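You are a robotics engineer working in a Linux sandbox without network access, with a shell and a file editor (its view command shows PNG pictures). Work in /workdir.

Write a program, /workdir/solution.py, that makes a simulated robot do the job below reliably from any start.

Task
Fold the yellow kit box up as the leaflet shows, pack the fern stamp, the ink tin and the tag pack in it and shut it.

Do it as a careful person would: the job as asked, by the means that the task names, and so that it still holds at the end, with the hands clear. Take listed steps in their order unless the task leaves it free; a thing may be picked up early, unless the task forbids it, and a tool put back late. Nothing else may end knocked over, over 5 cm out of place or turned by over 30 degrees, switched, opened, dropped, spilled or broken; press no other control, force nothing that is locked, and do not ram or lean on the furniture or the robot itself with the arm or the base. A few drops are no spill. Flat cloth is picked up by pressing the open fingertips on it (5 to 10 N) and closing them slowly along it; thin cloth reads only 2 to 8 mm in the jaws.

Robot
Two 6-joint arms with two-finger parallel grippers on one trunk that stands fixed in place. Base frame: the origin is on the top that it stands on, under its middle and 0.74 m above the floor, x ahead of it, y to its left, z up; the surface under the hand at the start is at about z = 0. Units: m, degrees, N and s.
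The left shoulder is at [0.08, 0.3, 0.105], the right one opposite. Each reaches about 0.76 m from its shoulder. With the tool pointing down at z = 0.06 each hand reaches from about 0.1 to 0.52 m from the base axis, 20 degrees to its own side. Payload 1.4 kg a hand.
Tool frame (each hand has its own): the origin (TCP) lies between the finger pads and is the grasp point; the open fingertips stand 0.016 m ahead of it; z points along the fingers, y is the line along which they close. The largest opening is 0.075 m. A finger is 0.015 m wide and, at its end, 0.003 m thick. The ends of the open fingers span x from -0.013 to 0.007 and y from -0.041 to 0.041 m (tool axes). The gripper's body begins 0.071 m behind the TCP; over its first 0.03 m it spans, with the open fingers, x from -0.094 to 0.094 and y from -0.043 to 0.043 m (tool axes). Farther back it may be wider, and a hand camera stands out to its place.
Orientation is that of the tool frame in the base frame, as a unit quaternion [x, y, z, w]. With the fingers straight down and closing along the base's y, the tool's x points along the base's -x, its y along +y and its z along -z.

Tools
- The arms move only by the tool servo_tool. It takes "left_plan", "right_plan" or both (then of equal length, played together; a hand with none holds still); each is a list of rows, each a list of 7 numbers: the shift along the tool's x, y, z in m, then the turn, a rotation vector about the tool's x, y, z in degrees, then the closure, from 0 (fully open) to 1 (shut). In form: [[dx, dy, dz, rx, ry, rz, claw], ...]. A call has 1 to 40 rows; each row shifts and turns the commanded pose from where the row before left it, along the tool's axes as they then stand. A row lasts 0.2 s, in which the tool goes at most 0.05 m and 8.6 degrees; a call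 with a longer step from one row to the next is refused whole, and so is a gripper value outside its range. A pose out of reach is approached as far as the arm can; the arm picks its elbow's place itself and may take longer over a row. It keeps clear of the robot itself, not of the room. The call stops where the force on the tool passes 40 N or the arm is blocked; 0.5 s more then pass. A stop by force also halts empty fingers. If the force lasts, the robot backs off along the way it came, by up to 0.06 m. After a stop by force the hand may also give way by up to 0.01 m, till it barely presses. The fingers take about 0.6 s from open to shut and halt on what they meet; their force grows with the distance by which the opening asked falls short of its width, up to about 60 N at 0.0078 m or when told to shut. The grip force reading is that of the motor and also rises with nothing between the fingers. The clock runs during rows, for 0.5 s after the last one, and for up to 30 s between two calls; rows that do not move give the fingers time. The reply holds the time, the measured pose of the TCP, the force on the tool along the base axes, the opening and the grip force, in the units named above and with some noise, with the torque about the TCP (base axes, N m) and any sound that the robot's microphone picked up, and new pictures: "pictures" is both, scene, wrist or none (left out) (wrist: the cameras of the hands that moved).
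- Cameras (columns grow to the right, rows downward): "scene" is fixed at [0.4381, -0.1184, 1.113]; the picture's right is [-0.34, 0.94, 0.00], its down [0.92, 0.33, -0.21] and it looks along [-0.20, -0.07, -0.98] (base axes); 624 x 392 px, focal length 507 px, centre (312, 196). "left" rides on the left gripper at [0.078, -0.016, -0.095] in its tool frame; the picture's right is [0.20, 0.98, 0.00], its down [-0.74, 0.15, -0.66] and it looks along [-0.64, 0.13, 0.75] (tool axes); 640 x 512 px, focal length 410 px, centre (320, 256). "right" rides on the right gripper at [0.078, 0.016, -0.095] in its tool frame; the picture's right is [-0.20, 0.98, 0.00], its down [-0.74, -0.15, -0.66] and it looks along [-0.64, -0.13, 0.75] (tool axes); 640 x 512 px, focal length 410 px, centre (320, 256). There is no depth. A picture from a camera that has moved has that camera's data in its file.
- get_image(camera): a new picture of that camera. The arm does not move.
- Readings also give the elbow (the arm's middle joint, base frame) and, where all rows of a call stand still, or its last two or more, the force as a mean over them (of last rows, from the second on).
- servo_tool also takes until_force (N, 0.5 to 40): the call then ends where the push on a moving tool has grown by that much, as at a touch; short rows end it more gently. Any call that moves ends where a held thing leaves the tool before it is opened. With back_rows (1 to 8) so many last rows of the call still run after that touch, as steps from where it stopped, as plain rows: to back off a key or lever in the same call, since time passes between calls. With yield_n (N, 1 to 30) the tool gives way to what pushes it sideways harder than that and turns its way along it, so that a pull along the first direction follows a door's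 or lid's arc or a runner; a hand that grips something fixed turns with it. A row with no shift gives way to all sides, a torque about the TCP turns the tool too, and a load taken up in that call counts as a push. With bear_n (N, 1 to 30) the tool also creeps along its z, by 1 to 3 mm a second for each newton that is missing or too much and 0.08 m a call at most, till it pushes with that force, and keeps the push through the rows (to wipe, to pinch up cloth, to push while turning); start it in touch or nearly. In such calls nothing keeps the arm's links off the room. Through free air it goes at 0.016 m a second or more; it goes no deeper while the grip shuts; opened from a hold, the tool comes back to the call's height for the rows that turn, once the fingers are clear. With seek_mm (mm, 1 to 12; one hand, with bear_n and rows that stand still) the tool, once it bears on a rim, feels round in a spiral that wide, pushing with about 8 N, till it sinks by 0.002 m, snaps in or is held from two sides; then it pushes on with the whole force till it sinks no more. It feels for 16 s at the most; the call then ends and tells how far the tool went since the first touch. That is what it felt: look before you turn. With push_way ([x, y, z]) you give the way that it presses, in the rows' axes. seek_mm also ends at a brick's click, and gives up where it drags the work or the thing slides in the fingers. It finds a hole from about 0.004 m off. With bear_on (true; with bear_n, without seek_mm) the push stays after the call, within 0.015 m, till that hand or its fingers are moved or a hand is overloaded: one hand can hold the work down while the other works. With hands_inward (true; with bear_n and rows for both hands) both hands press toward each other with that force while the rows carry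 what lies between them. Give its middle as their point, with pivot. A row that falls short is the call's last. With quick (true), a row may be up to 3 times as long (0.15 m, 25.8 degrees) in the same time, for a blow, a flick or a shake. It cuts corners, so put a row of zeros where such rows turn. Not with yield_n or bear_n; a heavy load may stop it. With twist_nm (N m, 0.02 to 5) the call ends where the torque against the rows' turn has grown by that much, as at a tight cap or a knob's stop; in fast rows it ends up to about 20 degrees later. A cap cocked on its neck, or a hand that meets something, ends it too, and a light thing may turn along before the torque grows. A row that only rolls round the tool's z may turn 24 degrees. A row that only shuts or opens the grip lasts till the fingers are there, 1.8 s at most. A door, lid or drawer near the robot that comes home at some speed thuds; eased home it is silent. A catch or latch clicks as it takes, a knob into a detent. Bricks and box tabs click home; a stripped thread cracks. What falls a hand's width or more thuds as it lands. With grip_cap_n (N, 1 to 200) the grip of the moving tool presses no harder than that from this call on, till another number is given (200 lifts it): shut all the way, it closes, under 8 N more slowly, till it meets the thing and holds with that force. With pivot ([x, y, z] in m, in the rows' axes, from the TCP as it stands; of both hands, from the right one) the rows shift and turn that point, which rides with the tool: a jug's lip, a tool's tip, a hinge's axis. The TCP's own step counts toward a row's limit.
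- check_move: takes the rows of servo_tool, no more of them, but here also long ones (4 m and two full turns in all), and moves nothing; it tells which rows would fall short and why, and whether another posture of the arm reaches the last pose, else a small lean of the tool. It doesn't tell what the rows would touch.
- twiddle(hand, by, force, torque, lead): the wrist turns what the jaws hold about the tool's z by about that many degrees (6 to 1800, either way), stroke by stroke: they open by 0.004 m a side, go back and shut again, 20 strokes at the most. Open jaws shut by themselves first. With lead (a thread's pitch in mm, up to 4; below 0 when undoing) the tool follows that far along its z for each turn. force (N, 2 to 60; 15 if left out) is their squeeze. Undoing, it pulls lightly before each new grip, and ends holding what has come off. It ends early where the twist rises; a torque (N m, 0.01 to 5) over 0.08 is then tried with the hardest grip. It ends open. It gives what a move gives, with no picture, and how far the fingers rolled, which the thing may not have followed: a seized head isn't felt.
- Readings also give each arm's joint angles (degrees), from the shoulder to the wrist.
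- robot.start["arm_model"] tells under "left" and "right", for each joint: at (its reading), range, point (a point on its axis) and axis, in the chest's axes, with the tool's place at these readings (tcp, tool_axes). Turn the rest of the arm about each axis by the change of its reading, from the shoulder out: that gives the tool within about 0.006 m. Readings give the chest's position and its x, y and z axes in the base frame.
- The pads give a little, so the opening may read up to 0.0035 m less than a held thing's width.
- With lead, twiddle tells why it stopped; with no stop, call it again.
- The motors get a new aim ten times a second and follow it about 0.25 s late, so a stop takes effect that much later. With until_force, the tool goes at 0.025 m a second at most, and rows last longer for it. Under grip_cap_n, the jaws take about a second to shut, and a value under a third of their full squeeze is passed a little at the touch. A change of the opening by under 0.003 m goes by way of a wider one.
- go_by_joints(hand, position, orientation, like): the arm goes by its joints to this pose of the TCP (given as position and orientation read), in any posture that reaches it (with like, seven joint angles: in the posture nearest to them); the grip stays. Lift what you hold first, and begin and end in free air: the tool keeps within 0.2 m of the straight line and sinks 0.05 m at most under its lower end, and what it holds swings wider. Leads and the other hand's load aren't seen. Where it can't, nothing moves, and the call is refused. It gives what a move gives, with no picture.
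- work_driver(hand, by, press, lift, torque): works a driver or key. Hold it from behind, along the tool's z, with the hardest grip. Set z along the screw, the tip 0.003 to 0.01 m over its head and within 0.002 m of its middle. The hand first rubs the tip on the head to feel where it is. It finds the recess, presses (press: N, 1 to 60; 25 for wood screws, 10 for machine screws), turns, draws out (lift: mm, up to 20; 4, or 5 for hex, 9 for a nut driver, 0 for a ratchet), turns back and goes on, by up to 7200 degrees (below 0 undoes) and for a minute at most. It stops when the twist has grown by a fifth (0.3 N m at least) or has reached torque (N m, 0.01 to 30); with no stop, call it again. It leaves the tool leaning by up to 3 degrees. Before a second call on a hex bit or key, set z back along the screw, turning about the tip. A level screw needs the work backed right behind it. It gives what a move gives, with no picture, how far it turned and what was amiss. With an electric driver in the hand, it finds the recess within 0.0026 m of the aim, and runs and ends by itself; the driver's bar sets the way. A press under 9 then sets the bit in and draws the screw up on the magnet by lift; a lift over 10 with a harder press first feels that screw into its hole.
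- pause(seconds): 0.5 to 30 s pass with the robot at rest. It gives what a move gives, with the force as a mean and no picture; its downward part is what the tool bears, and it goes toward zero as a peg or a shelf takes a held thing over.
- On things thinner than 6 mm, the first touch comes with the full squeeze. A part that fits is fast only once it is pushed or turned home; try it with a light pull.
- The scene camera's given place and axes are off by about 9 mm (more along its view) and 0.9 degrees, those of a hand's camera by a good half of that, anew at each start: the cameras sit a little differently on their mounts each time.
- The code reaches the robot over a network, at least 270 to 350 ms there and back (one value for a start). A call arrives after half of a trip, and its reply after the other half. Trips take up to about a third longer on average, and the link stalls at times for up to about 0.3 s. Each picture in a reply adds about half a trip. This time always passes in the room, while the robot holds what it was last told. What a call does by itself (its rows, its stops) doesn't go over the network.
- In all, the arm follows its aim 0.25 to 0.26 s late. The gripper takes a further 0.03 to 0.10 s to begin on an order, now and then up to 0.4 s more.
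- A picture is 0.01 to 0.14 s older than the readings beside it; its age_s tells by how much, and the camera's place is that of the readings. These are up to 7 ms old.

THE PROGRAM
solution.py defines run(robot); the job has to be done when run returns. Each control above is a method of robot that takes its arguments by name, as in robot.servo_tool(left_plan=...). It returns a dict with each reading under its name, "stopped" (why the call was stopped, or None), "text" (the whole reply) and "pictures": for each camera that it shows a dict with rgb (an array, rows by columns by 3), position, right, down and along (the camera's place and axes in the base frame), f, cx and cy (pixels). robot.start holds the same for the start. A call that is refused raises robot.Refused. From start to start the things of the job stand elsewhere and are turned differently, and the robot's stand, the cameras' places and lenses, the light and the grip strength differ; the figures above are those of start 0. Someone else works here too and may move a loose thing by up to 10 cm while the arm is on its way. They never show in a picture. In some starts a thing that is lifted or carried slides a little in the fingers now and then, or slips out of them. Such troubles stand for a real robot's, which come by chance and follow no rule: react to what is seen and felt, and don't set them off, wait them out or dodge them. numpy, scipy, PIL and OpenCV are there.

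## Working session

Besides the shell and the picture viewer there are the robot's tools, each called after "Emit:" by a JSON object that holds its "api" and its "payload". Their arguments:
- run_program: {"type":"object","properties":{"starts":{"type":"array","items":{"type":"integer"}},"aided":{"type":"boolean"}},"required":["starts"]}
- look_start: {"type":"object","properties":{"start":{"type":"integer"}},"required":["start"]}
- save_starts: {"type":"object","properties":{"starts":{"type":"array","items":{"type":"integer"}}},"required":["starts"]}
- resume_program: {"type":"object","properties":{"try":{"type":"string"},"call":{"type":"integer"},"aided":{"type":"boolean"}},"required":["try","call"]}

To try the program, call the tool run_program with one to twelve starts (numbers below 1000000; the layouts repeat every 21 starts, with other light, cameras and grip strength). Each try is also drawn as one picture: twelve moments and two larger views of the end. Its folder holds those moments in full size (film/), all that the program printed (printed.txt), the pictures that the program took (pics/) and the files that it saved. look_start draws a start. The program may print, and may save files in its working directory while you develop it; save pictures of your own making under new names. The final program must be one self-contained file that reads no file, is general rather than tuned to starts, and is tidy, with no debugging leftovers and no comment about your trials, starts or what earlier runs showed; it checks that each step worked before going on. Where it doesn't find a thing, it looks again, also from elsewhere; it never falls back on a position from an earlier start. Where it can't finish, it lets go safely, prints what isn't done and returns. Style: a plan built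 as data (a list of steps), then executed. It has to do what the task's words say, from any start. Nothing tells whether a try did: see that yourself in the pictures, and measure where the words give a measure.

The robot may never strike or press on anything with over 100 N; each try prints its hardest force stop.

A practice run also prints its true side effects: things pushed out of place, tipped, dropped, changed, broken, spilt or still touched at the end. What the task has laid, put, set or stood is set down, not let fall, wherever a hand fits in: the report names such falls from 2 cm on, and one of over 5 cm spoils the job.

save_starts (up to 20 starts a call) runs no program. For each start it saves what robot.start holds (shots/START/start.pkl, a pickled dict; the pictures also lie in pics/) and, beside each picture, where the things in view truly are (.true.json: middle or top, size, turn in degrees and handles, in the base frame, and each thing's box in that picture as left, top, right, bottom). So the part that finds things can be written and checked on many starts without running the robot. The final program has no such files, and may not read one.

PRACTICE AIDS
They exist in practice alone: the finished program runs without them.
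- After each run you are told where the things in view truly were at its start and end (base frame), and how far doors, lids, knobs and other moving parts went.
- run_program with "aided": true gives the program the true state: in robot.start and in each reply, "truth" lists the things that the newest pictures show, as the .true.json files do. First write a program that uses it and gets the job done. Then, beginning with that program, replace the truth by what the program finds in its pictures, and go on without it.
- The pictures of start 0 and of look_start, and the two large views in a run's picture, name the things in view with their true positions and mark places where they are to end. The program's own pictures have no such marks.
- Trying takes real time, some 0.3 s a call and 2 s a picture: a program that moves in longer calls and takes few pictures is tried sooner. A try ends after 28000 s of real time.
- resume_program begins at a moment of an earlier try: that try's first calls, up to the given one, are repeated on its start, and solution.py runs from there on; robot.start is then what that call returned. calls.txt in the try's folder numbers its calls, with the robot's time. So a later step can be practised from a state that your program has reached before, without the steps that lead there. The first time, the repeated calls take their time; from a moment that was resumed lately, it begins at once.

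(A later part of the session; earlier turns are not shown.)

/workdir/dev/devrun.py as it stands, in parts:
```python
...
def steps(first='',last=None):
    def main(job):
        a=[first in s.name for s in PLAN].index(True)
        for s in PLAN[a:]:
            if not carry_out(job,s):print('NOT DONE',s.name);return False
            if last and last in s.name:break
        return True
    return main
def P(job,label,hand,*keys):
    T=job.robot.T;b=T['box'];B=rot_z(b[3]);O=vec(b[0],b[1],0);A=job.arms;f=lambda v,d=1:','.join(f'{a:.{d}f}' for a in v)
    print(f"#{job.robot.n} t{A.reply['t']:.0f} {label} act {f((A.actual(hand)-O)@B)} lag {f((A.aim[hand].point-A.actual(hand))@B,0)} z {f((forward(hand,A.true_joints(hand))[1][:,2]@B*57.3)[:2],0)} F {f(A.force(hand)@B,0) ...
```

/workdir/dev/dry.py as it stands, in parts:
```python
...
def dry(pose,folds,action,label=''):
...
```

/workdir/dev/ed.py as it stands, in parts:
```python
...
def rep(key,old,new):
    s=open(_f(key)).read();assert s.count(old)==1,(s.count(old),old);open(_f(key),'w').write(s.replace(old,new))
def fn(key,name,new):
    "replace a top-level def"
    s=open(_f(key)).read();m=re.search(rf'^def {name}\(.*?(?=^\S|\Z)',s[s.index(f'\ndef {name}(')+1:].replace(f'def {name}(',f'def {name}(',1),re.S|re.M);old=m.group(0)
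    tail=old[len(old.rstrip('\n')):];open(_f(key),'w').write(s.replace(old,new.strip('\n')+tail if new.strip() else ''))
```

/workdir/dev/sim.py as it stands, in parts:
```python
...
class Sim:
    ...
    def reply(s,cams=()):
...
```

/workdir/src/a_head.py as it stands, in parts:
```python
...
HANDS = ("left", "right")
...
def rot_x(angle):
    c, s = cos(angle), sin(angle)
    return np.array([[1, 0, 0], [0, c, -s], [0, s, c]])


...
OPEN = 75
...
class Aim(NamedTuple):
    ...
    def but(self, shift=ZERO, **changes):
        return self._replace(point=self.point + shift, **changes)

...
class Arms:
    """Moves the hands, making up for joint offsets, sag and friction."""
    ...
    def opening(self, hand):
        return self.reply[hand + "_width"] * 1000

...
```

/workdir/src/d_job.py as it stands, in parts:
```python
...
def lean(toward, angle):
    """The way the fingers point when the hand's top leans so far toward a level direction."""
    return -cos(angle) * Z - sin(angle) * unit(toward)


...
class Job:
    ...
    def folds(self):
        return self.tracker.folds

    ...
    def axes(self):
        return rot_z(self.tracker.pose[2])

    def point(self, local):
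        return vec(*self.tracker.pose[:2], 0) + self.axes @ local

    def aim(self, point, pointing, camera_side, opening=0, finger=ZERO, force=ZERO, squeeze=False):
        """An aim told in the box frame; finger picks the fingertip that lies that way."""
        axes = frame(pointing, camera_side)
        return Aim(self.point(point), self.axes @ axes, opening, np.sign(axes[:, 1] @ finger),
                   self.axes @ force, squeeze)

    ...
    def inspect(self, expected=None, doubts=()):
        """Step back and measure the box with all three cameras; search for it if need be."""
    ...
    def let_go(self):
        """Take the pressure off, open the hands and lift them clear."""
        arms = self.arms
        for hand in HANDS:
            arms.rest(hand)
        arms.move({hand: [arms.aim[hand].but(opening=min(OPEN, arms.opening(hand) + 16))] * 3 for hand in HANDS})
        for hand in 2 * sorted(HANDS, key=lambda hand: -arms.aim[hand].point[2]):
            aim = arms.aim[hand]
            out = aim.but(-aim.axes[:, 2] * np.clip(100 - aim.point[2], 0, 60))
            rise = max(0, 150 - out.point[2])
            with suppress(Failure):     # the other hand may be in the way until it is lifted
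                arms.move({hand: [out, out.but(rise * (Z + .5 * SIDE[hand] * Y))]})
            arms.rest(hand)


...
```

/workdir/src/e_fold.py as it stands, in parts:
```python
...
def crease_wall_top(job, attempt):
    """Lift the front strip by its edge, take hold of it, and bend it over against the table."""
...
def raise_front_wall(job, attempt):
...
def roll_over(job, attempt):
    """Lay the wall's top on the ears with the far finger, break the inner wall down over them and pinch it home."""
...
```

```bash
cd /workdir; cat src/e_fold.py src/z_plan.py
```

```text
# ---------------------------------------------------------------- folding

RUB = 7     # the thrust with which an edge is rubbed up


class Hinge(NamedTuple):
    """A panel that lies flat on the table, and the closed hand that is to fold it up."""
    job: Job
    hand: str
    panels: tuple           # those that bend, the outermost last
    crease: np.ndarray
    out: np.ndarray         # from the crease to the free edge
    depth: float
    camera_side: np.ndarray

    @property
    def edge(self):
        axes, shift = panel_frames(self.job.folds)[self.panels[-1]]
        return axes @ (self.crease + self.depth * self.out) + shift - CARD / 2 * Z

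    @property
    def swing(self):
        return atan2(self.edge[2], (self.edge - self.crease) @ self.out)

    def at(self, swing, gap=2, slant=0, below=0, push=0, thrust=0):
        """An aim by the free edge as it stands at that swing; push acts across the panel, thrust along it."""
        along, normal = cos(swing) * self.out + sin(swing) * Z, cos(swing) * Z - sin(swing) * self.out
        return self.job.aim(self.crease + (self.depth + gap) * along - below * Z, lean(self.out, slant),
                            self.camera_side, force=push * normal - thrust * along)

    def rub_up(self, swing, slant):
        """Set the fingertips on the table against the cut edge and take it up with them."""
        meet = [self.at(0, 8, -2, 1, -2), self.at(0, 1, -2, 2, -3, RUB), self.at(0, 1, -2, 2, -2, RUB),
                self.at(0, 1, -2, 1, 0, RUB)]
        self.job.arms.move({self.hand: meet + [
            self.at(a, 1, slant * min(1, a / 9), 0, min(2.5, a / 12), RUB)
            for a in np.linspace(0, swing, 4 + int(swing / 10))[1:]]}, step=9)

    def lift_edge(self, enough):
        """Each lift leaves the edge a little higher, and so gives the next one more hold."""
        job, arms, hand = self.job, self.job.arms, self.hand
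        arms.swing({hand: self.at(0, 10, below=-70)})
        for lifts in range(7):
            job.glance(hand, self.panels if lifts else ())
            arms.move({hand: self.at(0, 10, below=-10)})
            arms.settle([hand], 2.5)
            if self.swing >= enough:
                return
            if self.swing < 3:
                self.rub_up(8, -5)
                arms.move({hand: [self.at(8, 1, -5, thrust=RUB)] * 3 + [self.at(6, 3, -5), self.at(4, 12, -2, -4)]})
            swing = 45 - self.swing / 2
            self.rub_up(swing, -9)
            arms.wait(2.5)
            arms.move({hand: [self.at(swing, 3, -9), self.at(swing, 16), self.at(0, 10, below=-70)]}, step=18)
        raise Failure("the edge slips off the fingers")

    def fold(self, angle, push):
        """Take the edge up, push the panel over, and hold it there to set."""
        def on_way(swing, push):
            over = np.interp(swing, (60, 100), (0, 1))
            return self.at(swing, 2 - 16 * over, np.interp(swing, (10, 70), (8, 28)),
                           9 * (1 - over) + 4 * over * cos(swing), push, 3 * (1 - over))

        arms, hand = self.job.arms, self.hand
        self.lift_edge(15)
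        start = max(12, self.swing - 4)
        arms.move({hand: [on_way(start, 0).but(self.job.axes @ self.out * 16, force=ZERO), on_way(start, 0)] + [
            on_way(a, 1.5 + (push - 1.5) * (a / angle) ** 2) for a in np.linspace(start, angle, 10)]}, step=9)
        arms.wait(5)
        arms.move({hand: [on_way(a, push * max(0, a - 90) / (angle - 90)) for a in np.linspace(angle, 85, 4)]
                   + [self.at(50, -6, 28), self.at(55, 45, 20)]}, step=14)


def hold_down(job, hand, spot, pointing, camera_side, opening, press=16):
    """Pin the base to the table; gives the way by which the hand is to leave."""
    def above(height, force=0):
        point = vec(*spot, CARD + min(height, 20)) - pointing * max(0, height - 20)
        return job.aim(point, pointing, camera_side, opening, force=-force * Z)

    job.arms.swing({hand: above(90)})
    job.glance(hand)
    job.arms.move({hand: above(12)})
    job.arms.settle([hand], 2.5)
    give = np.linalg.norm(forward(hand, above(0, press).joints(hand))[0] - above(0).tcp)
    job.arms.move({hand: [above(4), above(-2), above(0, press * min(1, MOST_GIVE / give))]})
    return {hand: [above(0), above(20), above(90)]}


def hold_from_afar(job, hand):
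    """Pin the base with a hand that leans toward its shoulder, clear of the other arm."""
    spot = vec(-34, 48, 0)
    home = job.axes.T @ (arm_base(hand) - job.point(spot)) * (1, 1, 0)
    slant = np.interp(np.linalg.norm(home), (300, 460), (15, 43))
    return hold_down(job, hand, spot[:2], lean(home - 200 * X * (slant < 25), slant), rot_z(-20) @ home, 0, 22)


def hold_from_side(job, hand):
    out = SIGN[hand] * X
    return hold_down(job, hand, 26 * out[:2], lean(out, 27), .2 * out - Y, 0, 22)


def fold_side(job, attempt, side, hold):
    helper, name, out = OTHER[side], side + " side", SIGN[side] * X
    hinge = Hinge(job, side, (name,), SIDE_X * out, out, SIDE_DEPTH, -Y)
    job.arms.swing({side: hinge.at(0, 15, below=-75)})
    away = hold(job, helper)
    hinge.fold(137, 7 + attempt / 2)
    job.arms.move(away)
    job.stand_back([helper])
    job.inspect({name: 78}, [sweep(name, range(0, 100, 4))])


def fold_ear(job, attempt, name):
    """Lead an ear round with the closed fingers, low and far from its crease so that its wall does not give."""
    side = name.split()[0]
    arms, out, end = job.arms, SIGN[side] * X, np.sign(PANELS[name].crease[1]) * Y

    def on_arc(swing, height=14, push=0):
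        along, normal = cos(swing) * end - sin(swing) * out, -sin(swing) * end - cos(swing) * out
        point = (SIDE_X + 2) * out + EAR_Y * end + (42 - end[1]) * along - 6 * normal + height * Z
        return job.aim(point, lean(out, np.interp(swing, (0, 90, 140), (35, 15, 2))),
                       out - np.interp(swing, (0, 90), (2, 1.4)) * end, force=push * normal)

    away = hold_down(job, OTHER[side], (-55 * out - 24 * end)[:2], lean(.3 * end - out, 20), .8 * end - out, 0, 20)
    start = job.folds[name] - 36
    arms.swing({side: on_arc(start, 150)})
    arms.move({side: on_arc(start, 85)})
    job.glance(side)
    arms.move({side: on_arc(start)})
    arms.settle([side], 3)
    swings = np.r_[start, np.arange(start + 30, 70, 3.5), np.linspace(max(70, start), 148 + 4 * attempt, 7)]
    arms.move({side: [on_arc(a, push=np.interp(a, (0, 90), (0, 1.2))) for a in swings]}, step=8)
    arms.wait(4)
    arms.move({side: [on_arc(125), on_arc(95), on_arc(65), on_arc(60, 75), on_arc(0, 150)]}, step=18)
    job.stand_back([side])
    arms.move(away)
    job.inspect({name: 88, side + " side": job.folds[side + " side"]}, [sweep(name, range(0, 120, 4))])


def at_front(job, y, z, back=30, opening=0, push=(0, 0), finger=Y, squeeze=False):
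    """An aim for the right hand in the middle plane of the box, its jaws closing along the box's y."""
    return job.aim((5, y, z), rot_x(back) @ lean(X, 20), X, opening, finger, vec(0, *push), squeeze)


def hold_for_front(job):
    return hold_down(job, "left", (-38, 34), rot_x(-16) @ lean(-X, 30), -X, 0, 18)


def inspect_front(job, wall, roll):
    job.inspect({"front wall": wall, "inner wall": roll},
                [[{"front wall": a, "inner wall": b} for a in range(0, 91, 10) for b in range(0, 181, 15)]])


def crease_wall_top(job, attempt):
    """Lift the front strip by its edge, take hold of it, and bend it over against the table."""
    arms, hand = job.arms, "right"

    def holding(wall, back, press=0):
        y, z = FRONT_Y - 48 * cos(wall) - 38 * sin(back), 48 * sin(wall) + 38 * cos(back)
        return at_front(job, y, z, back, push=(0, -press))

    away = hold_for_front(job)
    hinge = Hinge(job, hand, ("front wall", "inner wall"), -101 * Y, -Y, 76.5, X)
    hinge.lift_edge(9)
    _, y, z = hinge.edge - FRONT_Y * Y
    arc = [at_front(job, FRONT_Y - radius * cos(a), radius * sin(a) - 11, min(26, 10 + a / 3),
                    push=(max(.6, 3.4 - a / 20), 1.5))
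           for a, radius in np.linspace((atan2(z, -y), np.hypot(y, z) - 4), (68, min(91, np.hypot(y, z) - 5)), 6)]
    arms.move({hand: [arc[0].but(job.axes @ (-14 * Y), force=ZERO)] + arc}, step=9)
    arms.wait(3)
    arms.move({hand: [at_front(job, -160, 66, 18), at_front(job, -178, 62, 12), at_front(job, -170, 100, 10),
                      at_front(job, -118, 100, 10, 60)]}, grip_cap_n=25)
    arms.move({hand: [at_front(job, -124, 46, 14, 60), at_front(job, -110, 58, 18, 44),
                      at_front(job, -106, 70, 18, 20), holding(48, 15), holding(48, 15)]}, step=9)
    if not 0 < arms.opening(hand) < 6:
        raise Failure("the inner wall is not in the hand")
    arms.move({hand: [holding(35, 0), holding(18, -12, 1), holding(0, -24, 5)]}, step=8)
    arms.wait(4)
    arms.move({hand: [holding(20, -24), holding(40, -22), holding(55, -20)]}, step=10)
    arms.wait(3)
    arms.move({hand: [at_front(job, -112, 66, -5, opening, finger=ZERO) for opening in (20, 45)]
               + [at_front(job, -125, 130, 5, 45, finger=ZERO)]})
    job.stand_back([hand])
    arms.move(away)
    inspect_front(job, 30, 62)


def raise_front_wall(job, attempt):
    arms, hand = job.arms, "right"
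    away = hold_for_front(job)
    arms.swing({hand: at_front(job, -150, 140, 10)})
    job.glance(hand)
    arms.move({hand: [at_front(job, -155, 35, 14), at_front(job, -145, 10, 18)]})
    arms.settle([hand], 3)
    arms.move({hand: [at_front(job, -124, 10, 28, push=(1, 1)), at_front(job, -110, 22, push=(1, 2)),
                      at_front(job, -98, 30, 25, push=(2, 2)), at_front(job, -78, 37, 20, push=(4, 0))]}, step=8)
    arms.wait(4)
    arms.move({hand: [at_front(job, -105, 32, 25), at_front(job, -135, 45, 25), at_front(job, -140, 145, 12)]})
    job.stand_back([hand])
    arms.move(away)
    inspect_front(job, 50, 62)


def roll_over(job, attempt):
    """Lay the wall's top on the ears with the far finger, break the inner wall down over them and pinch it home."""
    arms, hand = job.arms, "right"

    def astride(height, opening, back=0, squeeze=False):
        return at_front(job, -79, height, back, opening, (0, -3), -Y, squeeze)

    away = hold_for_front(job)
    arms.swing({hand: at_front(job, -125, 140, 12)})
    job.glance(hand)
    arms.move({hand: at_front(job, -115, 76, 22, 48)}, grip_cap_n=25)
    arms.settle([hand])
    arms.move({hand: [at_front(job, -90, 76, 25, 48, (.5, 0)), at_front(job, -63, 69, 25, 48, (1, 0)),
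                      at_front(job, -45, 54, 25, 48, (1.5, -2)), astride(33, 44, 20), astride(33, 38)]}, step=7)
    arms.heard = ""
    arms.move({hand: [astride(26, 32), astride(19, 23), astride(15, 15)]}, step=4)
    arms.move({hand: [astride(12, 9.5, squeeze=True)] * 4 + [astride(5, 9.5, squeeze=True)]}, step=8)
    arms.wait(3)
    arms.move({hand: [at_front(job, -58, 12, 0, 31)] * 3 + [at_front(job, -62, 100, 4, 31)]})
    job.stand_back([hand])
    arms.move(away)
    inspect_front(job, 90, 180)


# ---------------------------------------------------------------- the plan

class Step(NamedTuple):
    name: str
    action: object          # action(job, attempt, *arguments)
    done: object            # done(job)
    arguments: tuple = ()
    tries: int = 3


def folded(angle, *names):
    return lambda job: all(job.folds[name] >= angle for name in names)


def placing(name, goal, room):
    return Step(name, place_box, lambda job: lies_at(job, goal, room), (goal, room))


def folding_ear(name):
    return Step(f"fold the {name} in", fold_ear, folded(80, name), (name,))


PLAN = [
    Step("find the flat box", find_blank, lambda job: job.obstacles is not None),
    Step("fold the right side up", fold_side, folded(70, "right side"), ("right", hold_from_afar), 4),
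    placing("turn the box to face the robot", WORK, 235),
    Step("fold the left side up", fold_side, folded(70, "left side"), ("left", hold_from_side), 4),
    folding_ear("left front ear"),
    folding_ear("left back ear"),
    placing("make room for the right hand", WORK, 0),
    folding_ear("right front ear"),
    folding_ear("right back ear"),
    Step("crease the top of the front wall", crease_wall_top, folded(45, "inner wall")),
    Step("fold the front wall up", raise_front_wall, folded(42, "front wall")),
    Step("roll the front wall over", roll_over, folded(82, "front wall"), tries=1),
]


def carry_out(job, step):
    for attempt in range(step.tries):
        if step.done(job):
            return True
        try:
            step.action(job, attempt, *step.arguments)
        except (Failure, job.robot.Refused) as failure:
            print(f"{step.name}: {failure}")
            job.let_go()
            with suppress(Failure):
                job.inspect()
    return step.done(job)


def run(robot):
    job = Job(robot)
    for number, step in enumerate(PLAN):
        if not carry_out(job, step):
            print("Not done:", "; ".join(step.name for step in PLAN[number:]))
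            return
```

```bash
cd /workdir; cat src/a_head.py src/b_model.py
```

```text
"""Fold the kit box, pack the three goods into it and shut it.

Lengths are in mm, angles in degrees and forces in N.  The box frame lies in the
middle of the box's base, with x toward its right side, y toward the lid and z up.
"""
from contextlib import suppress
from typing import NamedTuple

import cv2
import numpy as np
from scipy.spatial.transform import Rotation

X, Y, Z = np.eye(3)
ZERO = np.zeros(3)
HANDS = ("left", "right")
SIDE = {"left": 1, "right": -1}
OTHER = {"left": "right", "right": "left"}


class Failure(Exception):
    """A step cannot be carried out."""


# ---------------------------------------------------------------- geometry

def sin(angle):
    return np.sin(np.radians(angle))


def cos(angle):
    return np.cos(np.radians(angle))


def atan2(y, x):
    return np.degrees(np.arctan2(y, x))


def wrap(angle, period=360):
    return (angle + period / 2) % period - period / 2


def vec(*values):
    return np.array(values, float)


def unit(v):
    return np.asarray(v, float) / np.linalg.norm(v)


def rot_x(angle):
    c, s = cos(angle), sin(angle)
    return np.array([[1, 0, 0], [0, c, -s], [0, s, c]])


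def rot_y(angle):
    c, s = cos(angle), sin(angle)
    return np.array([[c, 0, s], [0, 1, 0], [-s, 0, c]])


def rot_z(angle):
    c, s = cos(angle), sin(angle)
    return np.array([[c, -s, 0], [s, c, 0], [0, 0, 1]])


def turn(rotvec):
    return Rotation.from_rotvec(np.radians(rotvec)).as_matrix()


def rotvec_of(matrix):
    return np.degrees(Rotation.from_matrix(matrix).as_rotvec())


def frame(z, x):
    """Axes with the given z and with x as near to the given one as can be."""
    z = unit(z)
    x = unit(np.asarray(x, float) - z * (z @ x))
    return np.column_stack([x, np.cross(z, x), z])


def orthonormal(matrix):
    u, _, v = np.linalg.svd(matrix)
    return u @ v


# ---------------------------------------------------------------- the arms

JOINT_RANGE = np.array([[-148, 173], [-88, 118], [2, 175], [-88, 88], [2, 178], [-118, 118]], float)
JOINT_STIFFNESS = vec(63, 85, 80, 11, 11, 10) * 1000    # N mm / rad
JOINT_FRICTION = vec(.17, .48, .38, .17, .26, .26)      # how far a joint trails its command
UPPER_ARM, FOREARM, WRIST = vec(0, 0, 264), vec(245, 0, 60), vec(74, 0, 0)
WRIST_TO_TCP = vec(44, 0, 166.3)                        # tool axes
MOST_GIVE = 125                                         # an arm this far behind its command is not yet blocked
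FINGERTIP = 16
OPEN = 75


def arm_base(hand):
    return vec(60, 300 * SIDE[hand], 105)


def arm_links(hand, q):
    """Shoulder, elbow, both wrist points and TCP, and the tool's axes."""
    side = SIDE[hand]
    axes = rot_z(-side * q[0])
    points = [arm_base(hand) + 20 * axes[:, 0]]
    for pitch, link in ((q[1], UPPER_ARM), (q[2] - 90, FOREARM), (q[3], WRIST)):
        axes = axes @ rot_y(pitch)
        points.append(points[-1] + axes @ link)
    axes = axes @ rot_z(side * (q[4] - 90)) @ rot_x(-side * q[5]) @ rot_y(90)
    return points + [points[-1] + axes @ WRIST_TO_TCP], axes


def forward(hand, q):
    points, axes = arm_links(hand, q)
    return points[-1], axes


def inverse(hand, tcp, axes):
    """Joint angles for a pose, and their margin to the limits (below 0: out of reach)."""
    side = SIDE[hand]
    wrist = tcp - axes @ WRIST_TO_TCP - arm_base(hand)
    azimuth = atan2(wrist[1], wrist[0])
    local = rot_z(-azimuth) @ axes @ rot_y(-90)
    pitch = atan2(-local[2, 0], local[0, 0])
    yaw = np.degrees(np.arcsin(np.clip(local[1, 0], -1, 1)))
    rest = rot_z(-yaw) @ rot_y(-pitch) @ local
    out = np.hypot(*wrist[:2]) - 20 - WRIST[0] * cos(pitch)
    up = wrist[2] + WRIST[0] * sin(pitch)
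    a, b = UPPER_ARM[2], np.linalg.norm(FOREARM)
    stretch = (out * out + up * up - a * a - b * b) / (2 * a * b)
    bend = np.degrees(np.arccos(np.clip(stretch, -1, 1)))
    shoulder = atan2(out, up) - atan2(b * sin(bend), a + b * cos(bend))
    elbow = bend + atan2(FOREARM[2], FOREARM[0])
    q = vec(-side * azimuth, shoulder, elbow, pitch - shoulder - elbow + 90,
            90 + side * yaw, -side * atan2(rest[2, 1], rest[1, 1]))
    return q, min((q - JOINT_RANGE[:, 0]).min(), (JOINT_RANGE[:, 1] - q).min(), (.97 - stretch) * 100)


def jacobian(hand, q, offset):
    """Shift of a point of the tool per radian of each joint."""
    def place(angles):
        tcp, axes = forward(hand, angles)
        return tcp + axes @ offset
    here = place(q)
    return np.column_stack([(place(q + .01 * d) - here) / np.radians(.01) for d in np.eye(6)])


def read_pose(reply, hand):
    return (np.array(reply[hand + "_position"]) * 1000,
            Rotation.from_quat(reply[hand + "_orientation"]).as_matrix())


def read_joints(reply, hand):
    return inverse(hand, *read_pose(reply, hand))[0]


class Aim(NamedTuple):
    """Where a hand is meant to be and how hard it is meant to push."""
    point: np.ndarray           # a fingertip, or the middle between the two
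    axes: np.ndarray
    opening: float = 0
    finger: float = 0           # the fingertip at point: 1 or -1 along the tool's y
    force: np.ndarray = ZERO
    squeeze: bool = False       # the jaws are told to shut, whatever their opening

    @property
    def offset(self):
        return vec(0, self.finger * self.opening / 2, FINGERTIP)

    @property
    def tcp(self):
        return self.point - self.axes @ self.offset

    def but(self, shift=ZERO, **changes):
        return self._replace(point=self.point + shift, **changes)

    def joints(self, hand):
        """The joint angles to ask for, so that the soft arm gives the force at the point."""
        aim = self
        hinge = unit(np.cross(Z, arm_base(hand) - self.point))
        for _ in range(10):     # where the wrist falls short, the hand rolls back or leans toward its shoulder
            q, margin = inverse(hand, aim.tcp, aim.axes)
            if margin > 2:
                break
            axis = SIDE[hand] * np.sign(q[5]) * aim.axes[:, 2] if abs(q[5]) > JOINT_RANGE[5, 1] - 2 else hinge
            aim = aim.but(axes=turn(axis * min(6, 2.5 - margin)) @ aim.axes)
        else:
            raise Failure(f"the {hand} hand cannot reach {self.point.round()}")
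        if self.force.any():
            q = q + np.degrees(jacobian(hand, q, self.offset).T @ self.force / JOINT_STIFFNESS)
        return q

    def toward(self, goal, share):
        start = self.tcp + self.axes @ self._replace(finger=goal.finger).offset
        return goal._replace(
            point=start + (goal.point - start) * share,
            axes=self.axes @ turn(rotvec_of(self.axes.T @ goal.axes) * share),
            opening=self.opening + (goal.opening - self.opening) * share,
            force=self.force + (goal.force - self.force) * share)


class Arms:
    """Moves the hands, making up for joint offsets, sag and friction."""

    def __init__(self, robot):
        self.robot = robot
        self.reply = robot.start
        self.offsets = {hand: np.zeros(6) for hand in HANDS}    # true minus read angles
        self.jaws = {hand: OPEN for hand in HANDS}
        self.command, self.aim, self.joints, self.sag, self.heading = {}, {}, {}, {}, {}
        self.heard = ""
        for hand in HANDS:
            self.rest(hand)

    def true_joints(self, hand):
        return read_joints(self.reply, hand) + self.offsets[hand]

    def opening(self, hand):
        return self.reply[hand + "_width"] * 1000

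    def force(self, hand):
        return np.array(self.reply[hand + "_contact_force"])

    def actual(self, hand):
        """Where the point that was last aimed has got to."""
        tcp, axes = forward(hand, self.true_joints(hand))
        return tcp + axes @ self.aim[hand].offset

    def rest(self, hand):
        """Take the pose that the hand has as its aim."""
        self.command[hand] = read_pose(self.reply, hand)
        self.joints[hand] = self.true_joints(hand)
        self.sag[hand] = self.heading[hand] = np.zeros(6)
        tcp, axes = forward(hand, self.joints[hand])
        self.aim[hand] = Aim(tcp + FINGERTIP * axes[:, 2], axes, self.jaws[hand])

    def move(self, paths, step=25, **options):
        """Lead the hands along straight lines through their aims, in step with each other."""
        paths = {hand: [path] if isinstance(path, Aim) else path for hand, path in paths.items()}
        rows = {hand: [] for hand in paths}
        last = {hand: self.aim[hand] for hand in paths}
        for i in range(max(map(len, paths.values()))):
            goals = {hand: path[min(i, len(path) - 1)] for hand, path in paths.items()}
            count = max(max(self._row_count(hand, last[hand].joints(hand), goal.joints(hand), step),
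                            int(abs(goal.opening - last[hand].opening) * 2 / step))
                        for hand, goal in goals.items())
            for hand, goal in goals.items():
                for k in range(1, count + 1):
                    aim = last[hand].toward(goal, k / count)
                    rows[hand].append((aim.joints(hand), 0 if aim.squeeze else aim.opening))
            last = goals
        self._play(rows, last, options)

    def swing(self, goals):
        """Take the hands through free air to their aims by turning the joints evenly."""
        ends = {hand: goal.joints(hand) for hand, goal in goals.items()}
        count = 1
        while True:
            ways = {hand: np.linspace(self.joints[hand], end, count + 1) for hand, end in ends.items()}
            if all(self._row_count(hand, a, b, 35) == 1
                   for hand, way in ways.items() for a, b in zip(way, way[1:])):
                break
            count += 1 + count // 6
        self._play({hand: [(q, 0 if goal.squeeze else goal.opening) for q in ways[hand][1:]]
                    for hand, goal in goals.items()}, goals, {})

    def settle(self, hands, within=1.5):
        """In free air, work off what the hands lack to their aims."""
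        for _ in range(3):
            off = [h for h in hands if np.linalg.norm(self.actual(h) - self.aim[h].point) > within]
            if not off:
                return
            for hand in off:
                asked = inverse(hand, *self.command[hand])[0] - JOINT_FRICTION * self.heading[hand]
                self.sag[hand] = np.clip(asked - read_joints(self.reply, hand), -2.5, 2.5)
            self.move({hand: self.aim[hand] for hand in off})

    def wait(self, seconds):
        self._receive(self.robot.pause(seconds=seconds))

    @staticmethod
    def _row_count(hand, start, end, step):
        (p, a), (q, b) = forward(hand, start), forward(hand, end)
        return int(max(np.linalg.norm(q - p) / step, np.linalg.norm(rotvec_of(a.T @ b)) / min(7, step / 2))) + 1

    def _row(self, hand, q, jaws):
        self.heading[hand] = np.clip(self.heading[hand] + (q - self.joints[hand]) / .25, -1, 1)
        self.joints[hand] = q
        q = q - self.offsets[hand] + self.sag[hand] + JOINT_FRICTION * self.heading[hand]
        goal, goal_axes = forward(hand, np.clip(q, JOINT_RANGE[:, 0] + .5, JOINT_RANGE[:, 1] - .5))
        tcp, axes = self.command[hand]
        shift, twist = axes.T @ (goal - tcp), rotvec_of(axes.T @ goal_axes)
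        scale = 1 / max(1, np.linalg.norm(shift) / 49, np.linalg.norm(twist) / 8.5)
        self.command[hand] = tcp + axes @ shift * scale, axes @ turn(twist * scale)
        if abs(jaws - self.jaws[hand]) > 3.2 or jaws in (0, OPEN):   # smaller changes open the jaws first
            self.jaws[hand] = jaws
        return [*(shift * scale / 1000).tolist(), *(twist * scale).tolist(),
                float(np.clip(1 - self.jaws[hand] / OPEN, 0, 1))]

    def _play(self, rows, goals, options):
        self.aim.update(goals)
        for first in range(0, max(map(len, rows.values())), 40):
            plans = {hand + "_plan": [self._row(hand, *row) for row in way[first:first + 40]]
                     for hand, way in rows.items()}
            self._receive(self.robot.servo_tool(**plans, **options))
            if self.reply["stopped"] or "out of reach" in self.reply["text"]:
                raise Failure(f"a move fell short: {self.reply['stopped'] or 'out of reach'}")

    def _receive(self, reply):
        self.reply = reply
        self.heard += reply["text"]


# ---------------------------------------------------------------- shapes

CARD = 2.8
SIDE_X, SIDE_DEPTH = 86.8, 47.9
EAR_Y = 73.4
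FRONT_Y, TOP_Y, INNER_Y, INNER_DEPTH = -76.9, -124.7, -131.4, 46.1
BACK_Y, LID_Y, FLAP_Y, FLAP_DEPTH = 76, 124.6, 267.7, 39
WING_X, WING_DEPTH = 81.7, 40
SLOTS = [[(a, -73), (a, -67.5), (b, -67.5), (b, -73)] for a, b in ((29, 66), (-66, -29))]
SIGN = {"left": -1, "right": 1}     # along the box's x


class Panel(NamedTuple):
    parent: str
    crease: tuple       # a point of its crease in the flat blank
    axis: tuple         # it folds up about this
    outline: list


def blank_panels():
    def mirrored(*half):
        return list(half) + [(-x, y) for x, y in reversed(half)]

    panels = {
        "base": Panel("", (0, 0), (1, 0), mirrored((SIDE_X, FRONT_Y), (SIDE_X, BACK_Y))),
        "front wall": Panel("base", (0, FRONT_Y), (-1, 0), mirrored((88, TOP_Y), (88, FRONT_Y))),
        "wall top": Panel("front wall", (0, TOP_Y), (-1, 0), mirrored((83.5, INNER_Y), (83.5, TOP_Y))),
        "inner wall": Panel("wall top", (0, INNER_Y), (-1, 0), mirrored(
            (30, -177.5), (32, -180.5), (63, -180.5), (65, -177.5), (80, -177.5), (83.5, INNER_Y))),
        "back wall": Panel("base", (0, BACK_Y), (1, 0), mirrored((SIDE_X, BACK_Y), (SIDE_X, LID_Y))),
        "lid": Panel("back wall", (0, LID_Y), (1, 0), mirrored((WING_X, LID_Y), (WING_X, FLAP_Y))),
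        "flap": Panel("lid", (0, FLAP_Y), (1, 0), mirrored((78, FLAP_Y), (65, FLAP_Y + FLAP_DEPTH)))}
    for name, sign in SIGN.items():
        def placed(*outline):
            return [(sign * x, y) for x, y in outline][::sign]

        panels[name + " side"] = Panel("base", (sign * SIDE_X, 0), (0, -sign), placed(
            (SIDE_X, -EAR_Y), (134.7, -EAR_Y), (134.7, EAR_Y), (SIDE_X, EAR_Y)))
        panels[name + " front ear"] = Panel(name + " side", (0, -EAR_Y), (-1, 0), placed(
            (89.5, -132.7), (122, -132.7), (132.7, -113), (132.7, -EAR_Y), (89.5, -EAR_Y)))
        panels[name + " back ear"] = Panel(name + " side", (0, EAR_Y), (1, 0), placed(
            (89.5, EAR_Y), (132.7, EAR_Y), (132.7, 110), (122, 128.2), (89.5, 128.2)))
        panels[name + " wing"] = Panel("lid", (sign * WING_X, 0), (0, -sign), placed(
            (WING_X, 130.5), (93, 134.3), (104.4, 145.6), (114.3, 159.8), (121.7, 176), (121.7, 246),
            (WING_X, 261.5)))
    return panels


PANELS = blank_panels()
FOLDS = [name for name in PANELS if name not in ("base", "wall top")]   # the inner wall's fold includes the top's


def panel_frames(folds):
    """For each panel, the turn and shift that take it from the flat blank to its place."""
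    top = min(90, folds["inner wall"])
    angles = {**folds, "wall top": top, "inner wall": folds["inner wall"] - top}
    frames = {"base": (np.eye(3), vec(0, 0, 1.6))}
    for name, panel in PANELS.items():
        if panel.parent:
            angle = angles[name]
            fold = rot_x(panel.axis[0] * angle) if panel.axis[0] else rot_y(panel.axis[1] * angle)
            crease = vec(*panel.crease, 0)
            axes, shift = frames[panel.parent]
            frames[name] = axes @ fold, shift + axes @ (crease - fold @ crease)
    return frames


def panel_corners(folds):
    return [np.pad(PANELS[name].outline, ((0, 0), (0, 1))) @ axes.T + shift
            for name, (axes, shift) in panel_frames(folds).items()]


def rim_samples(name, spacing=3.5):
    """Rows of point, direction, outward direction and 'is a crease' along a panel's rim."""
    others = [np.array(panel.outline, "f4") for other, panel in PANELS.items() if other != name]
    rows = []
    for ring in [PANELS[name].outline] + (SLOTS if name == "base" else []):
        for start, end in zip(np.array(ring, float), np.roll(ring, -1, 0)):
            length = np.linalg.norm(end - start)
            along = (end - start) / length
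            out = vec(along[1], -along[0])
            count = int((length - 2) / spacing)
            for share in (np.arange(count) + .5) / max(count, 1):
                point = start + along * (1 + (length - 2) * share)
                crease = any(cv2.pointPolygonTest(o, tuple(point + .5 * out), False) > 0 for o in others)
                rows.append([*point, 0, *along, 0, *out, 0, crease])
    return np.array(rows)


def hull_planes(outline):
    hull = cv2.convexHull(np.array(outline, "f4"))[:, 0].astype(float)
    normals = np.array([unit((y, -x)) for x, y in np.roll(hull, -1, 0) - hull])
    return normals, (normals * hull).sum(1)


RIMS = {name: rim_samples(name) for name in PANELS}
HULLS = {name: hull_planes(panel.outline) for name, panel in PANELS.items()}

# Sections of a finger: tool z, least and greatest tool x, thickness.
FINGER_SECTIONS = [(16, -5.6, 6, 2.5), (8, -12.5, 6.5, 4), (-11, -29, 6.5, 7.5), (-24, -41, 6.5, 13),
                   (-34, -58, 7, 17.5), (-42, -90, 7, 22), (-60, -94, 7, 26)]
# The outline of a finger as its own camera sees it, from the pad.
FINGER_OUTLINE = np.array([(6.3, 18.5, -38), (6, 7.5, -11), (6, 2.9, 14.7), (5.7, 2.2, 16),
                           (5.7, .1, 16), (-5.5, .1, 16), (-22.2, .2, -4), (-40.4, 1.6, -24)])


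def block(xs, ys, zs):
    return np.array([(x, y, z) for x in xs for y in ys for z in zs], float)


def rod(start, end, radius):
    axes = frame(end - start, (.1, 1, .01))
    ring = np.array([axes @ (cos(a), sin(a), 0) for a in range(0, 360, 45)]) * radius
    return np.vstack([ring + start - axes[:, 2] * radius, ring + end + axes[:, 2] * radius])


def arm_shapes(hand, q, opening, whole=True):
    """Convex pieces of the gripper, and with whole of the rest of the arm too."""
    (shoulder, elbow, wrist, knuckle, tcp), axes = arm_links(hand, q)
    pieces = [block((-88, 0), (-48, 48), (-85, -60))]
    for sign in (1, -1):
        rings = [block((low, high), (sign * opening / 2, sign * (opening / 2 + thick)), (z,))
                 for z, low, high, thick in FINGER_SECTIONS]
        pieces += [np.vstack(pair) for pair in zip(rings, rings[1:])]
    if whole:
        camera_y = -16 * SIDE[hand]
        pieces += [block((-20, 98), (camera_y - 15, camera_y + 15), (-119, -92)),
                   rod(vec(-44, 0, -115), vec(-44, 0, -170), 32)]
    pieces = [piece @ axes.T + tcp for piece in pieces]
    if whole:
        pieces += [rod(shoulder, elbow, 45), rod(elbow, wrist, 55), rod(wrist, knuckle, 48)]
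    return pieces
```

```bash
cd /workdir; cat dev/b.py dev/devrun.py dev/e10.py; cat t2; cat o; ls dev; ls runs 2>/dev/null | tail; ls
```

```text
# b.py [-r RUN CALL] [first [last]] | [-x exp.py]
import sys,pickle,glob
a=sys.argv[1:];src=''.join(open(f).read() for f in sorted(glob.glob('/workdir/src/*.py')))
if a[:1]!=['final']:
    src+=''.join(open('/workdir/dev/'+f).read() for f in('tap.py','devrun.py'))
    if a[:1]==['-r']:
        e=[e for e in pickle.load(open(glob.glob(f'/workdir/runs/{a[1]}*')[0]+'/log.pkl','rb')) if e['n']==int(a[2])][0];src+=f"RESUME=({e['n']},{e['keep']!r})\n";a=a[3:]
    src+=open('/workdir/dev/'+a[1]).read() if a[:1]==['-x'] else f"MAIN=steps(*{a!r})\n"
open('/workdir/solution.py','w').write(src);compile(src,'s','exec')

import traceback,zlib
def _short(n):return {'flap':'LF','left wing':'LLW','right wing':'RLW'}.get(n) or ''.join(w[0] for w in n.split()).upper()
def _snap(job):
    cp=lambda o,*skip:{k:v for k,v in o.__dict__.items() if k not in skip}
    a=cp(job.arms,'robot','reply','heard');a['aim']={h:tuple(v) for h,v in a['aim'].items()};t=cp(job.tracker)
    for k in('mounts','given_mounts'):t[k]={h:tuple(v) for h,v in t[k].items()}
    return zlib.compress(pickle.dumps((cp(job,'robot','arms','tracker'),a,t,job.robot.T)))
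def _restore(blob,robot):
    j,a,t,T=pickle.loads(zlib.decompress(blob));job=Job.__new__(Job);job.__dict__.update(j);job.robot=robot
    job.arms=Arms.__new__(Arms);job.arms.__dict__.update(a,robot=robot,heard='',aim={h:Aim(*v) for h,v in a['aim'].items()})
    job.tracker=Tracker.__new__(Tracker);job.tracker.__dict__.update(t,**{k:{h:Camera(*v) for h,v in t[k].items()} for k in('mounts','given_mounts')})
    if robot:robot.T={**T,**robot.T};robot.shown={k:np.atleast_1d(v) for k,v in robot.T.items()};job.arms.reply=robot.start if 'left_position' in robot.start else robot.pause(seconds=.5)
    return job
_final_run=run;_update=Tracker.update;_carry=carry_out
def run(robot,resume=None,main=None,out='out.txt',quiet=False):
    resume=resume or globals().get('RESUME');main=main or globals().get('MAIN');so=sys.stdout
    if out:sys.stdout=open(out,'w')
    tap=Tap(robot,resume[0] if resume else 0);tap.quiet=quiet;job=_restore(resume[1],tap) if resume else Job(tap);tap.keep=lambda:_snap(job);fits=[]
    def update(s,shots,doubts=(),reach=50):
        f0=s.folds;sd=dict(zip(FOLDS,np.diag(s.cov)[s.ANGLES]**.5));fits.append(dict(n=tap.n,k=len(shots),keep=_snap(job),doubts=doubts,reach=reach))
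        sh=_update(s,shots,doubts,reach);T=dict(tap.T);o=''
        if 'IW' in T and 'WT' in T:T['IW']=T['IW']+T['WT']
        e=wrap(s.pose-T['box'][[0,1,3]]) if 'box' in T else s.pose
        for n,v in s.folds.items():
            t=T.get(_short(n))
            if sd[n]>3 or (t is not None and abs(t-v)>4):o+=f" {_short(n)}~{v:.0f}"+(f"({t:.0f})" if t is not None and abs(t-v)>2 else '')
        if o or sh<.7 or ('box' in T and np.abs(e).max()>3) or ('box' not in T and len(shots)>2):print(f"   @{tap.n} see{len(shots)} {sh:.2f} {e[0]:.1f},{e[1]:.1f},{e[2]:.1f}{o}")
        return sh
    Tracker.update=update
    def carry(job,step):
        if tap.log:tap.log[-1]['keep']=_snap(job)
        if 'HOOK' in globals():HOOK(job,step)
        print(f'== @{tap.n} {step.name}');return _carry(job,step._replace(tries=min(step.tries,globals().get('TRIES',2))))
    globals()['carry_out']=carry
    try:(main or steps())(job)
    except Exception:print(traceback.format_exc()[-700:])
    finally:
        if tap.log:tap.log[-1]['keep']=_snap(job)
        print(f'== @{tap.n} end t={job.arms.reply["t"]}')
        if out:pickle.dump(tap.log,open('log.pkl','wb'));pickle.dump(fits,open('fits.pkl','wb'));sys.stdout.close();sys.stdout=so
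    return job
def steps(first='',last=None):
    def main(job):
        a=[first in s.name for s in PLAN].index(True)
        for s in PLAN[a:]:
            if not carry_out(job,s):print('NOT DONE',s.name);return False
            if last and last in s.name:break
        return True
    return main
def P(job,label,hand,*keys):
    T=job.robot.T;b=T['box'];B=rot_z(b[3]);O=vec(b[0],b[1],0);A=job.arms;f=lambda v,d=1:','.join(f'{a:.{d}f}' for a in v)
    print(f"#{job.robot.n} t{A.reply['t']:.0f} {label} act {f((A.actual(hand)-O)@B)} lag {f((A.aim[hand].point-A.actual(hand))@B,0)} z {f((forward(hand,A.true_joints(hand))[1][:,2]@B*57.3)[:2],0)} F {f(A.force(hand)@B,0)} w{A.opening(hand):.1f} g{A.reply[hand+'_grip_force']:.0f} box {f(b[[0,1,3]],0)}",*[f'{k}={T.get(k,0):.1f}' for k in keys])
def MAIN(job):
    A=job.arms;h='right'
    carry_out(job,[s for s in PLAN if 'front wall up' in s.name][0])
    K=('FW','WT','IW','LS','RS','LFE','RFE')
    def astride(height, opening, back=0, squeeze=False):
        return at_front(job, -78, height, back, opening, (0, -3), -Y, squeeze)
    job.robot.quiet=True
    away = hold_for_front(job)
    A.swing({h: at_front(job, -160, 140, 12)})
    job.glance(h)
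    A.move({h: at_front(job, -158, 66, 18)}, grip_cap_n=25)
    A.settle([h],2.5);P(job,'start',h,*K)
    for a in [at_front(job, -110, 66, 25, 20, (1, 1)),at_front(job, -85, 70, 25, 45, (1.5, 1)), at_front(job, -55, 72, 25, 60, (2, 0)),
                      at_front(job, -40, 60, 25, 56, (1.5, -2)), astride(37, 43, 20), astride(34, 38),astride(27, 31), astride(20, 22), astride(15, 15),[astride(12, 9.5, squeeze=True)] * 4]:
        A.move({h:a},step=6);P(job,'',h,*K);print(*[l for l in A.reply['text'].split('\n') if any(w in l.lower() for w in('sound','click','heard'))],end='')
    A.wait(3);P(job,'',h,*K);job.shoot('left')
    A.move({h: [at_front(job, -58, 12, 0, 31)] * 3 + [at_front(job, -58, 100, 0, 31)]});P(job,'off',h,*K);job.shoot('left')
    job.stand_back([h])
    A.move(away)
    inspect_front(job, 90, 90)
#!/bin/bash
# t2 STEPS start start: replica runs side by side, problems only
cd /workdir; st=$1; shift; for s in "$@"; do timeout 570 python3 dev/t.py "$st" $s > /tmp/o$s 2>&1 & done; wait
for s in "$@"; do grep -h "{\|end\|NOT\|:\|shirt\|board\|###\|!!" /tmp/o$s | cut -c1-150 | head -${N:-14}; done
#!/bin/bash
cd /workdir; d=$(ls -d runs/* | tail -1); echo $d; tail -n +${1:-1} $d/out.txt | cut -c1-230; grep -v '^$' $d/printed.txt | tail -5 | cut -c1-300
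b.py
c1.py
c2.py
c3.py
cal.pkl
cal.py
cl.py
d0.py
dbg.py
devrun.py
dry.py
e1.py
e10.py
e2.py
e3.py
e4.py
e5.py
e6.py
e7.py
e9.py
ed.py
kin.py
ld.py
lg.py
lib0.py
lib1.py
mock.py
model.py
mont.py
refit.py
rep.py
ru.py
show.py
sim.py
t.py
t2.py
t3.py
t4.py
t5.py
tap.py
tr.py
tx.py
vision.py
x1.py
038_start15
039_start12
040_start12
041_start12
042_start12
043_start15
044_start12
044_start7
045_start12
046_start12
dev
o
pics
runs
shots
solution.py
src
start0
t2
v
```

```bash
cd /workdir; cat /tmp/a.py; cat dev/dry.py; cat dev/tap.py; ls start0/pics v | head -40; nproc; free -g
```

```text
exec(open('/workdir/dev/dry.py').read())
F={'left side':77,'right side':77}
for p in((320,-62,-90),(330,-62,-90)):
  dry(p,{'inner wall':25},lambda j:crease_wall_top(j,0),'WT');dry(p,{'inner wall':15},lambda j:raise_front_wall(j,0),'FW');dry(p,{},lambda j:roll_over(j,0),'roll')
  for s in FOLDS:
    if 'ear' in s:dry(p,F,lambda j:fold_ear(j,0,s),s)
# kinematic dry run: dry(pose,folds,fn)
exec(open('/workdir/dev/cl.py').read())
def dry(pose,folds,action,label=''):
    job=Job(S);A=job.arms;T=job.tracker;T.expect_pose(1,vec(*pose));T.expect_folds(folds);W={};job.room_to_left=400
    job.glance=lambda *a,**k:None;A.settle=lambda *a,**k:None;A.wait=lambda s:None;A.actual=lambda h:A.aim[h].point;A.opening=lambda h:3
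    def insp(expected=None,doubts=(),**k):job.stand_back();T.expect_folds(expected or {})
    job.inspect=insp
    def play(rows,goals,options):
        tag=[f.function for f in inspect.stack(0)[1:] if f.function not in('move','swing')][0];A.aim.update(goals)
        def note(k,v,lim,txt=''):
            if v<min(lim,W.get((tag,k),(999,))[0]):W[tag,k]=(round(v),txt)
        for h,g in goals.items():note('lean'+h[0],-np.linalg.norm(rotvec_of(forward(h,g.but(force=ZERO).joints(h))[1].T@g.axes)),-2)
        n=max(map(len,rows.values()))
        for i in sorted({*range(n-1,-1,-max(2,n//6))}):
            for h in HANDS:
                if h in rows:A.joints[h]=rows[h][i][0];A.jaws[h]=rows[h][i][1]
                q=A.aim[h].but(force=ZERO).joints(h) if np.linalg.norm(A.aim[h].force)>4 else A.joints[h]
                S.d.qpos[S.qa[h]]=np.radians(q-SM.Q0);S.d.qpos[S.fa[h]]=A.jaws[h]/2000
                p,R=forward(h,q);c=p+R@(98,-16*SIDE[h],-105)
                if c[2]<220:note('cam'+h[0],np.linalg.norm((c-arm_base(h))[:2]),112)
            mujoco.mj_kinematics(S.m,S.d);d=dist(G['l'],G['r']);note('arms',d[0],42,d[1]+'-'+d[2]);d=dist(G['l']+G['r'],G['m']);note('mast',d[0],42,d[1])
    for h in HANDS:A.aim[h]=job.watch(h);A.joints[h]=A.aim[h].joints(h)
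    A._play=play
    try:action(job)
    except Failure as e:print('FAIL',e)
    print(label,pose,'; '.join(f'{a} {b} {v[0]} {v[1]}' for (a,b),v in W.items()))
import sys,pickle,inspect
class Tap:
    "logs every call"
    def __init__(s,robot,n=0):
        s.robot=robot;s.start=robot.start;s.Refused=robot.Refused;s.n=n;s.log=[];s.T={};s.shown={};s.quiet=False;s.lastc={};s.keep=None;s.truth(s.start)
    def truth(s,r):
        o=''
        for t in sorted(r.get('truth',[]),key=lambda t:t['name']):
            n=t['name']
            if 'now' in t and 'yellow' in n:k=''.join(w[0] for w in n.split()[3:]).upper();v=np.array([t['now']]);s.T[k]=t['now']
            elif n in('yellow kit box','fern stamp','ink tin','tag pack','goods board','yellow t-shirt'):k=n.split()[-1];v=s.T[k]=np.array([*np.array(t['centre'])*1000,t.get('yaw',0),t.get('tilt',0)])
            else:continue
            if k not in s.shown:s.shown[k]=v if len(v)>1 else v*0
            if np.abs(s.shown[k]-v).max()>(1.4 if len(v)>1 or abs(v[0])>3 or k[-1]=='E' else .6):o+=f" {k}={','.join(f'{a:.0f}' for a in v.round()+0)}";s.shown[k]=v
        return o
    def __getattr__(s,name):
        if name.startswith('__') or name=='robot':raise AttributeError(name)
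        def call(**k):
            st=[f for f in inspect.stack(0)[1:] if f.function not in('_play','move','swing','wait','<module>','<listcomp>','shoot','<dictcomp>')];tag=st[0].function
            r=getattr(s.robot,name)(**k);s.n+=1;o=f"#{s.n} {tag} t{r.get('t',0):.0f}"
            for h in('left','right'):
                if h+'_plan' in k:o+=f" {h[0]}F{','.join(f'{a:.0f}' for a in np.round(r[h+'_contact_force'])+0)} w{r[h+'_width']*1000:.0f}"
            tr=s.truth(r);c={a:round(v) for a,v in r.get('contacts',{}).items() if any(p in a for p in('root','body','motor','rod','cam','wrist','fore','upper','mast','mount','shirt')) and a!='shirt-table'}
            c,s.lastc={a:v for a,v in c.items() if v>s.lastc.get(a,0)*1.5+1},c
            snd=[l for l in r.get('text','').split('\n') if any(w in l.lower() for w in('sound','click','thud','heard'))]
            if not s.quiet and (tr or c or snd or r.get('stopped')):print(o,tr,c or '',r.get('stopped') or '',*snd)
            s.log.append(dict(n=s.n,tag=tag,r=r,T=dict(s.T),line=o,keep=s.keep and s.keep()));return r
        return call
start0/pics:
000_left.json
000_left.png
000_right.json
000_right.png
000_scene.json
000_scene.png

v:
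002_left.png
003_left.png
006_right.png
009_left.png
011_left.png
014_left.png
all0.png
all12.png
all18.png
all6.png
m.png
s0.png
2
               total        used        free      shared  buff/cache   available
Mem:               3           0           3           0           0           3
Swap:              0           0           0
```

View /workdir/start0/pics/000_scene.png

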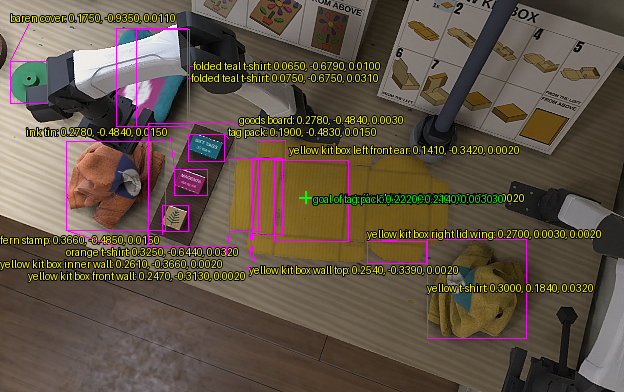

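```bash
cd /workdir; cat dev/ed.py; cat >> dev/devrun.py <<'E'
def stepwise(job,*K,hands=('right',),skip=('hold_down','settle','rub_up','lift_edge')):
    A=job.arms
    def move(s,paths,step=25,**o):
        h=list(paths)[0]
        if len(paths)>1 or h not in hands or inspect.stack(0)[1].function in skip:return _move(s,paths,step,**o)
        p=paths[h];p=[p] if isinstance(p,Aim) else p;q=job.robot.quiet;job.robot.quiet=True;i=0
        while i<len(p):
            n=1
            while i+n<len(p) and p[i+n] is p[i]:n+=1
            try:_move(s,{h:p[i:i+n]},step,**o)
            finally:P(job,'',h,*K);print(*[l+'\n' for l in s.reply['text'].split('\n') if any(w in l.lower() for w in('sound','click','heard'))],end='')
            i+=n
        job.robot.quiet=q
    Arms.move=move
_move=Arms.move
E
cat > /tmp/a.py <<'E'
exec(open('/workdir/dev/dry.py').read())
for p in((326,-64,-90),(320,-62,-90),(335,-62,-90)):
  dry(p,{'inner wall':25},lambda j:crease_wall_top(j,0),'WT');dry(p,{'inner wall':15},lambda j:raise_front_wall(j,0),'FW');dry(p,{},lambda j:roll_over(j,0),'roll')
E
python3 dev/b.py; python3 /tmp/a.py
```

```text
# helpers for editing the sources
import re,glob
def _f(key):return glob.glob(f'/workdir/src/{key}_*.py')[0]
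def rep(key,old,new):
    s=open(_f(key)).read();assert s.count(old)==1,(s.count(old),old);open(_f(key),'w').write(s.replace(old,new))
def fn(key,name,new):
    "replace a top-level def"
    s=open(_f(key)).read();m=re.search(rf'^def {name}\(.*?(?=^\S|\Z)',s[s.index(f'\ndef {name}(')+1:].replace(f'def {name}(',f'def {name}(',1),re.S|re.M);old=m.group(0)
    tail=old[len(old.rstrip('\n')):];open(_f(key),'w').write(s.replace(old,new.strip('\n')+tail if new.strip() else ''))
WT (326, -64, -90) crease_wall_top arms 26 lbody-rwrist
FW (326, -64, -90) 
roll (326, -64, -90) roll_over arms 27 lbody-rbody
WT (320, -62, -90) crease_wall_top camr 111 ; crease_wall_top arms 27 lbody-rwrist
FW (320, -62, -90) 
roll (320, -62, -90) roll_over arms 27 lbody-rbody
WT (335, -62, -90) crease_wall_top arms 25 lbody-rwrist
FW (335, -62, -90) 
roll (335, -62, -90) roll_over arms 27 lbody-rbody
```

```bash
cd /workdir; cat > /tmp/e.py <<'E'
import sys;sys.path.insert(0,'/workdir/dev')
from ed import *
rep('e','job.aim((5, y, z), rot_x(back) @ lean(X, 20), X','job.aim((9, y, z), rot_x(back) @ lean(X, 22), X')
rep('e','(-38, 34), rot_x(-16) @ lean(-X, 30)','(-38, 34), rot_x(-16) @ lean(-X, 33)')
rep('d','''        arms.move({hand: [arms.aim[hand].but(opening=min(OPEN, arms.opening(hand) + 16))] * 3 for hand in HANDS})
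''','''            if arms.opening(hand) > 1:
                arms.move({hand: [arms.aim[hand].but(opening=min(OPEN, arms.opening(hand) + 14))] * 3})
''')
rep('d','''            out = aim.but(-aim.axes[:, 2] * np.clip(100 - aim.point[2], 0, 60))
''','''            out = aim.but(-aim.axes[:, 2] * np.clip(110 - aim.point[2], 0, 85))
''')
fn('e','inspect_front','''
def inspect_front(job, wall, roll, rolls):
    job.inspect({"front wall": wall, "inner wall": roll},
                [[{"front wall": a, "inner wall": b} for a in range(0, 91, 10) for b in rolls]])
''')
rep('e','inspect_front(job, 30, 62)','inspect_front(job, 30, 62, range(0, 91, 15))')
rep('e','inspect_front(job, 50, 62)','inspect_front(job, 50, job.folds["inner wall"], [job.folds["inner wall"]])')
rep('e','inspect_front(job, 90, 180)','inspect_front(job, 90, 180, range(45, 181, 15))')
E
python3 /tmp/e.py; python3 dev/b.py; python3 /tmp/a.py
cat > dev/e10.py <<'E'
def MAIN(job):
    global TRIES;TRIES=1
    stepwise(job,'FW','WT','IW','RS','LFE','RFE')
    steps('crease the top')(job)
E
python3 dev/b.py -r 044_start12 224 -x e10.py
```

```text
WT (326, -64, -90) crease_wall_top camr 107 ; crease_wall_top arms 27 lbody-rwrist
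FW (326, -64, -90) raise_front_wall camr 110 
roll (326, -64, -90) roll_over arms 29 lbody-rbody
WT (320, -62, -90) crease_wall_top camr 106 ; crease_wall_top arms 27 lbody-rwrist
FW (320, -62, -90) raise_front_wall camr 107 ; stand_back camr 111 
roll (320, -62, -90) roll_over arms 29 lbody-rbody
WT (335, -62, -90) crease_wall_top arms 27 lbody-rwrist
FW (335, -62, -90) 
roll (335, -62, -90) roll_over arms 29 lbody-rbody
```

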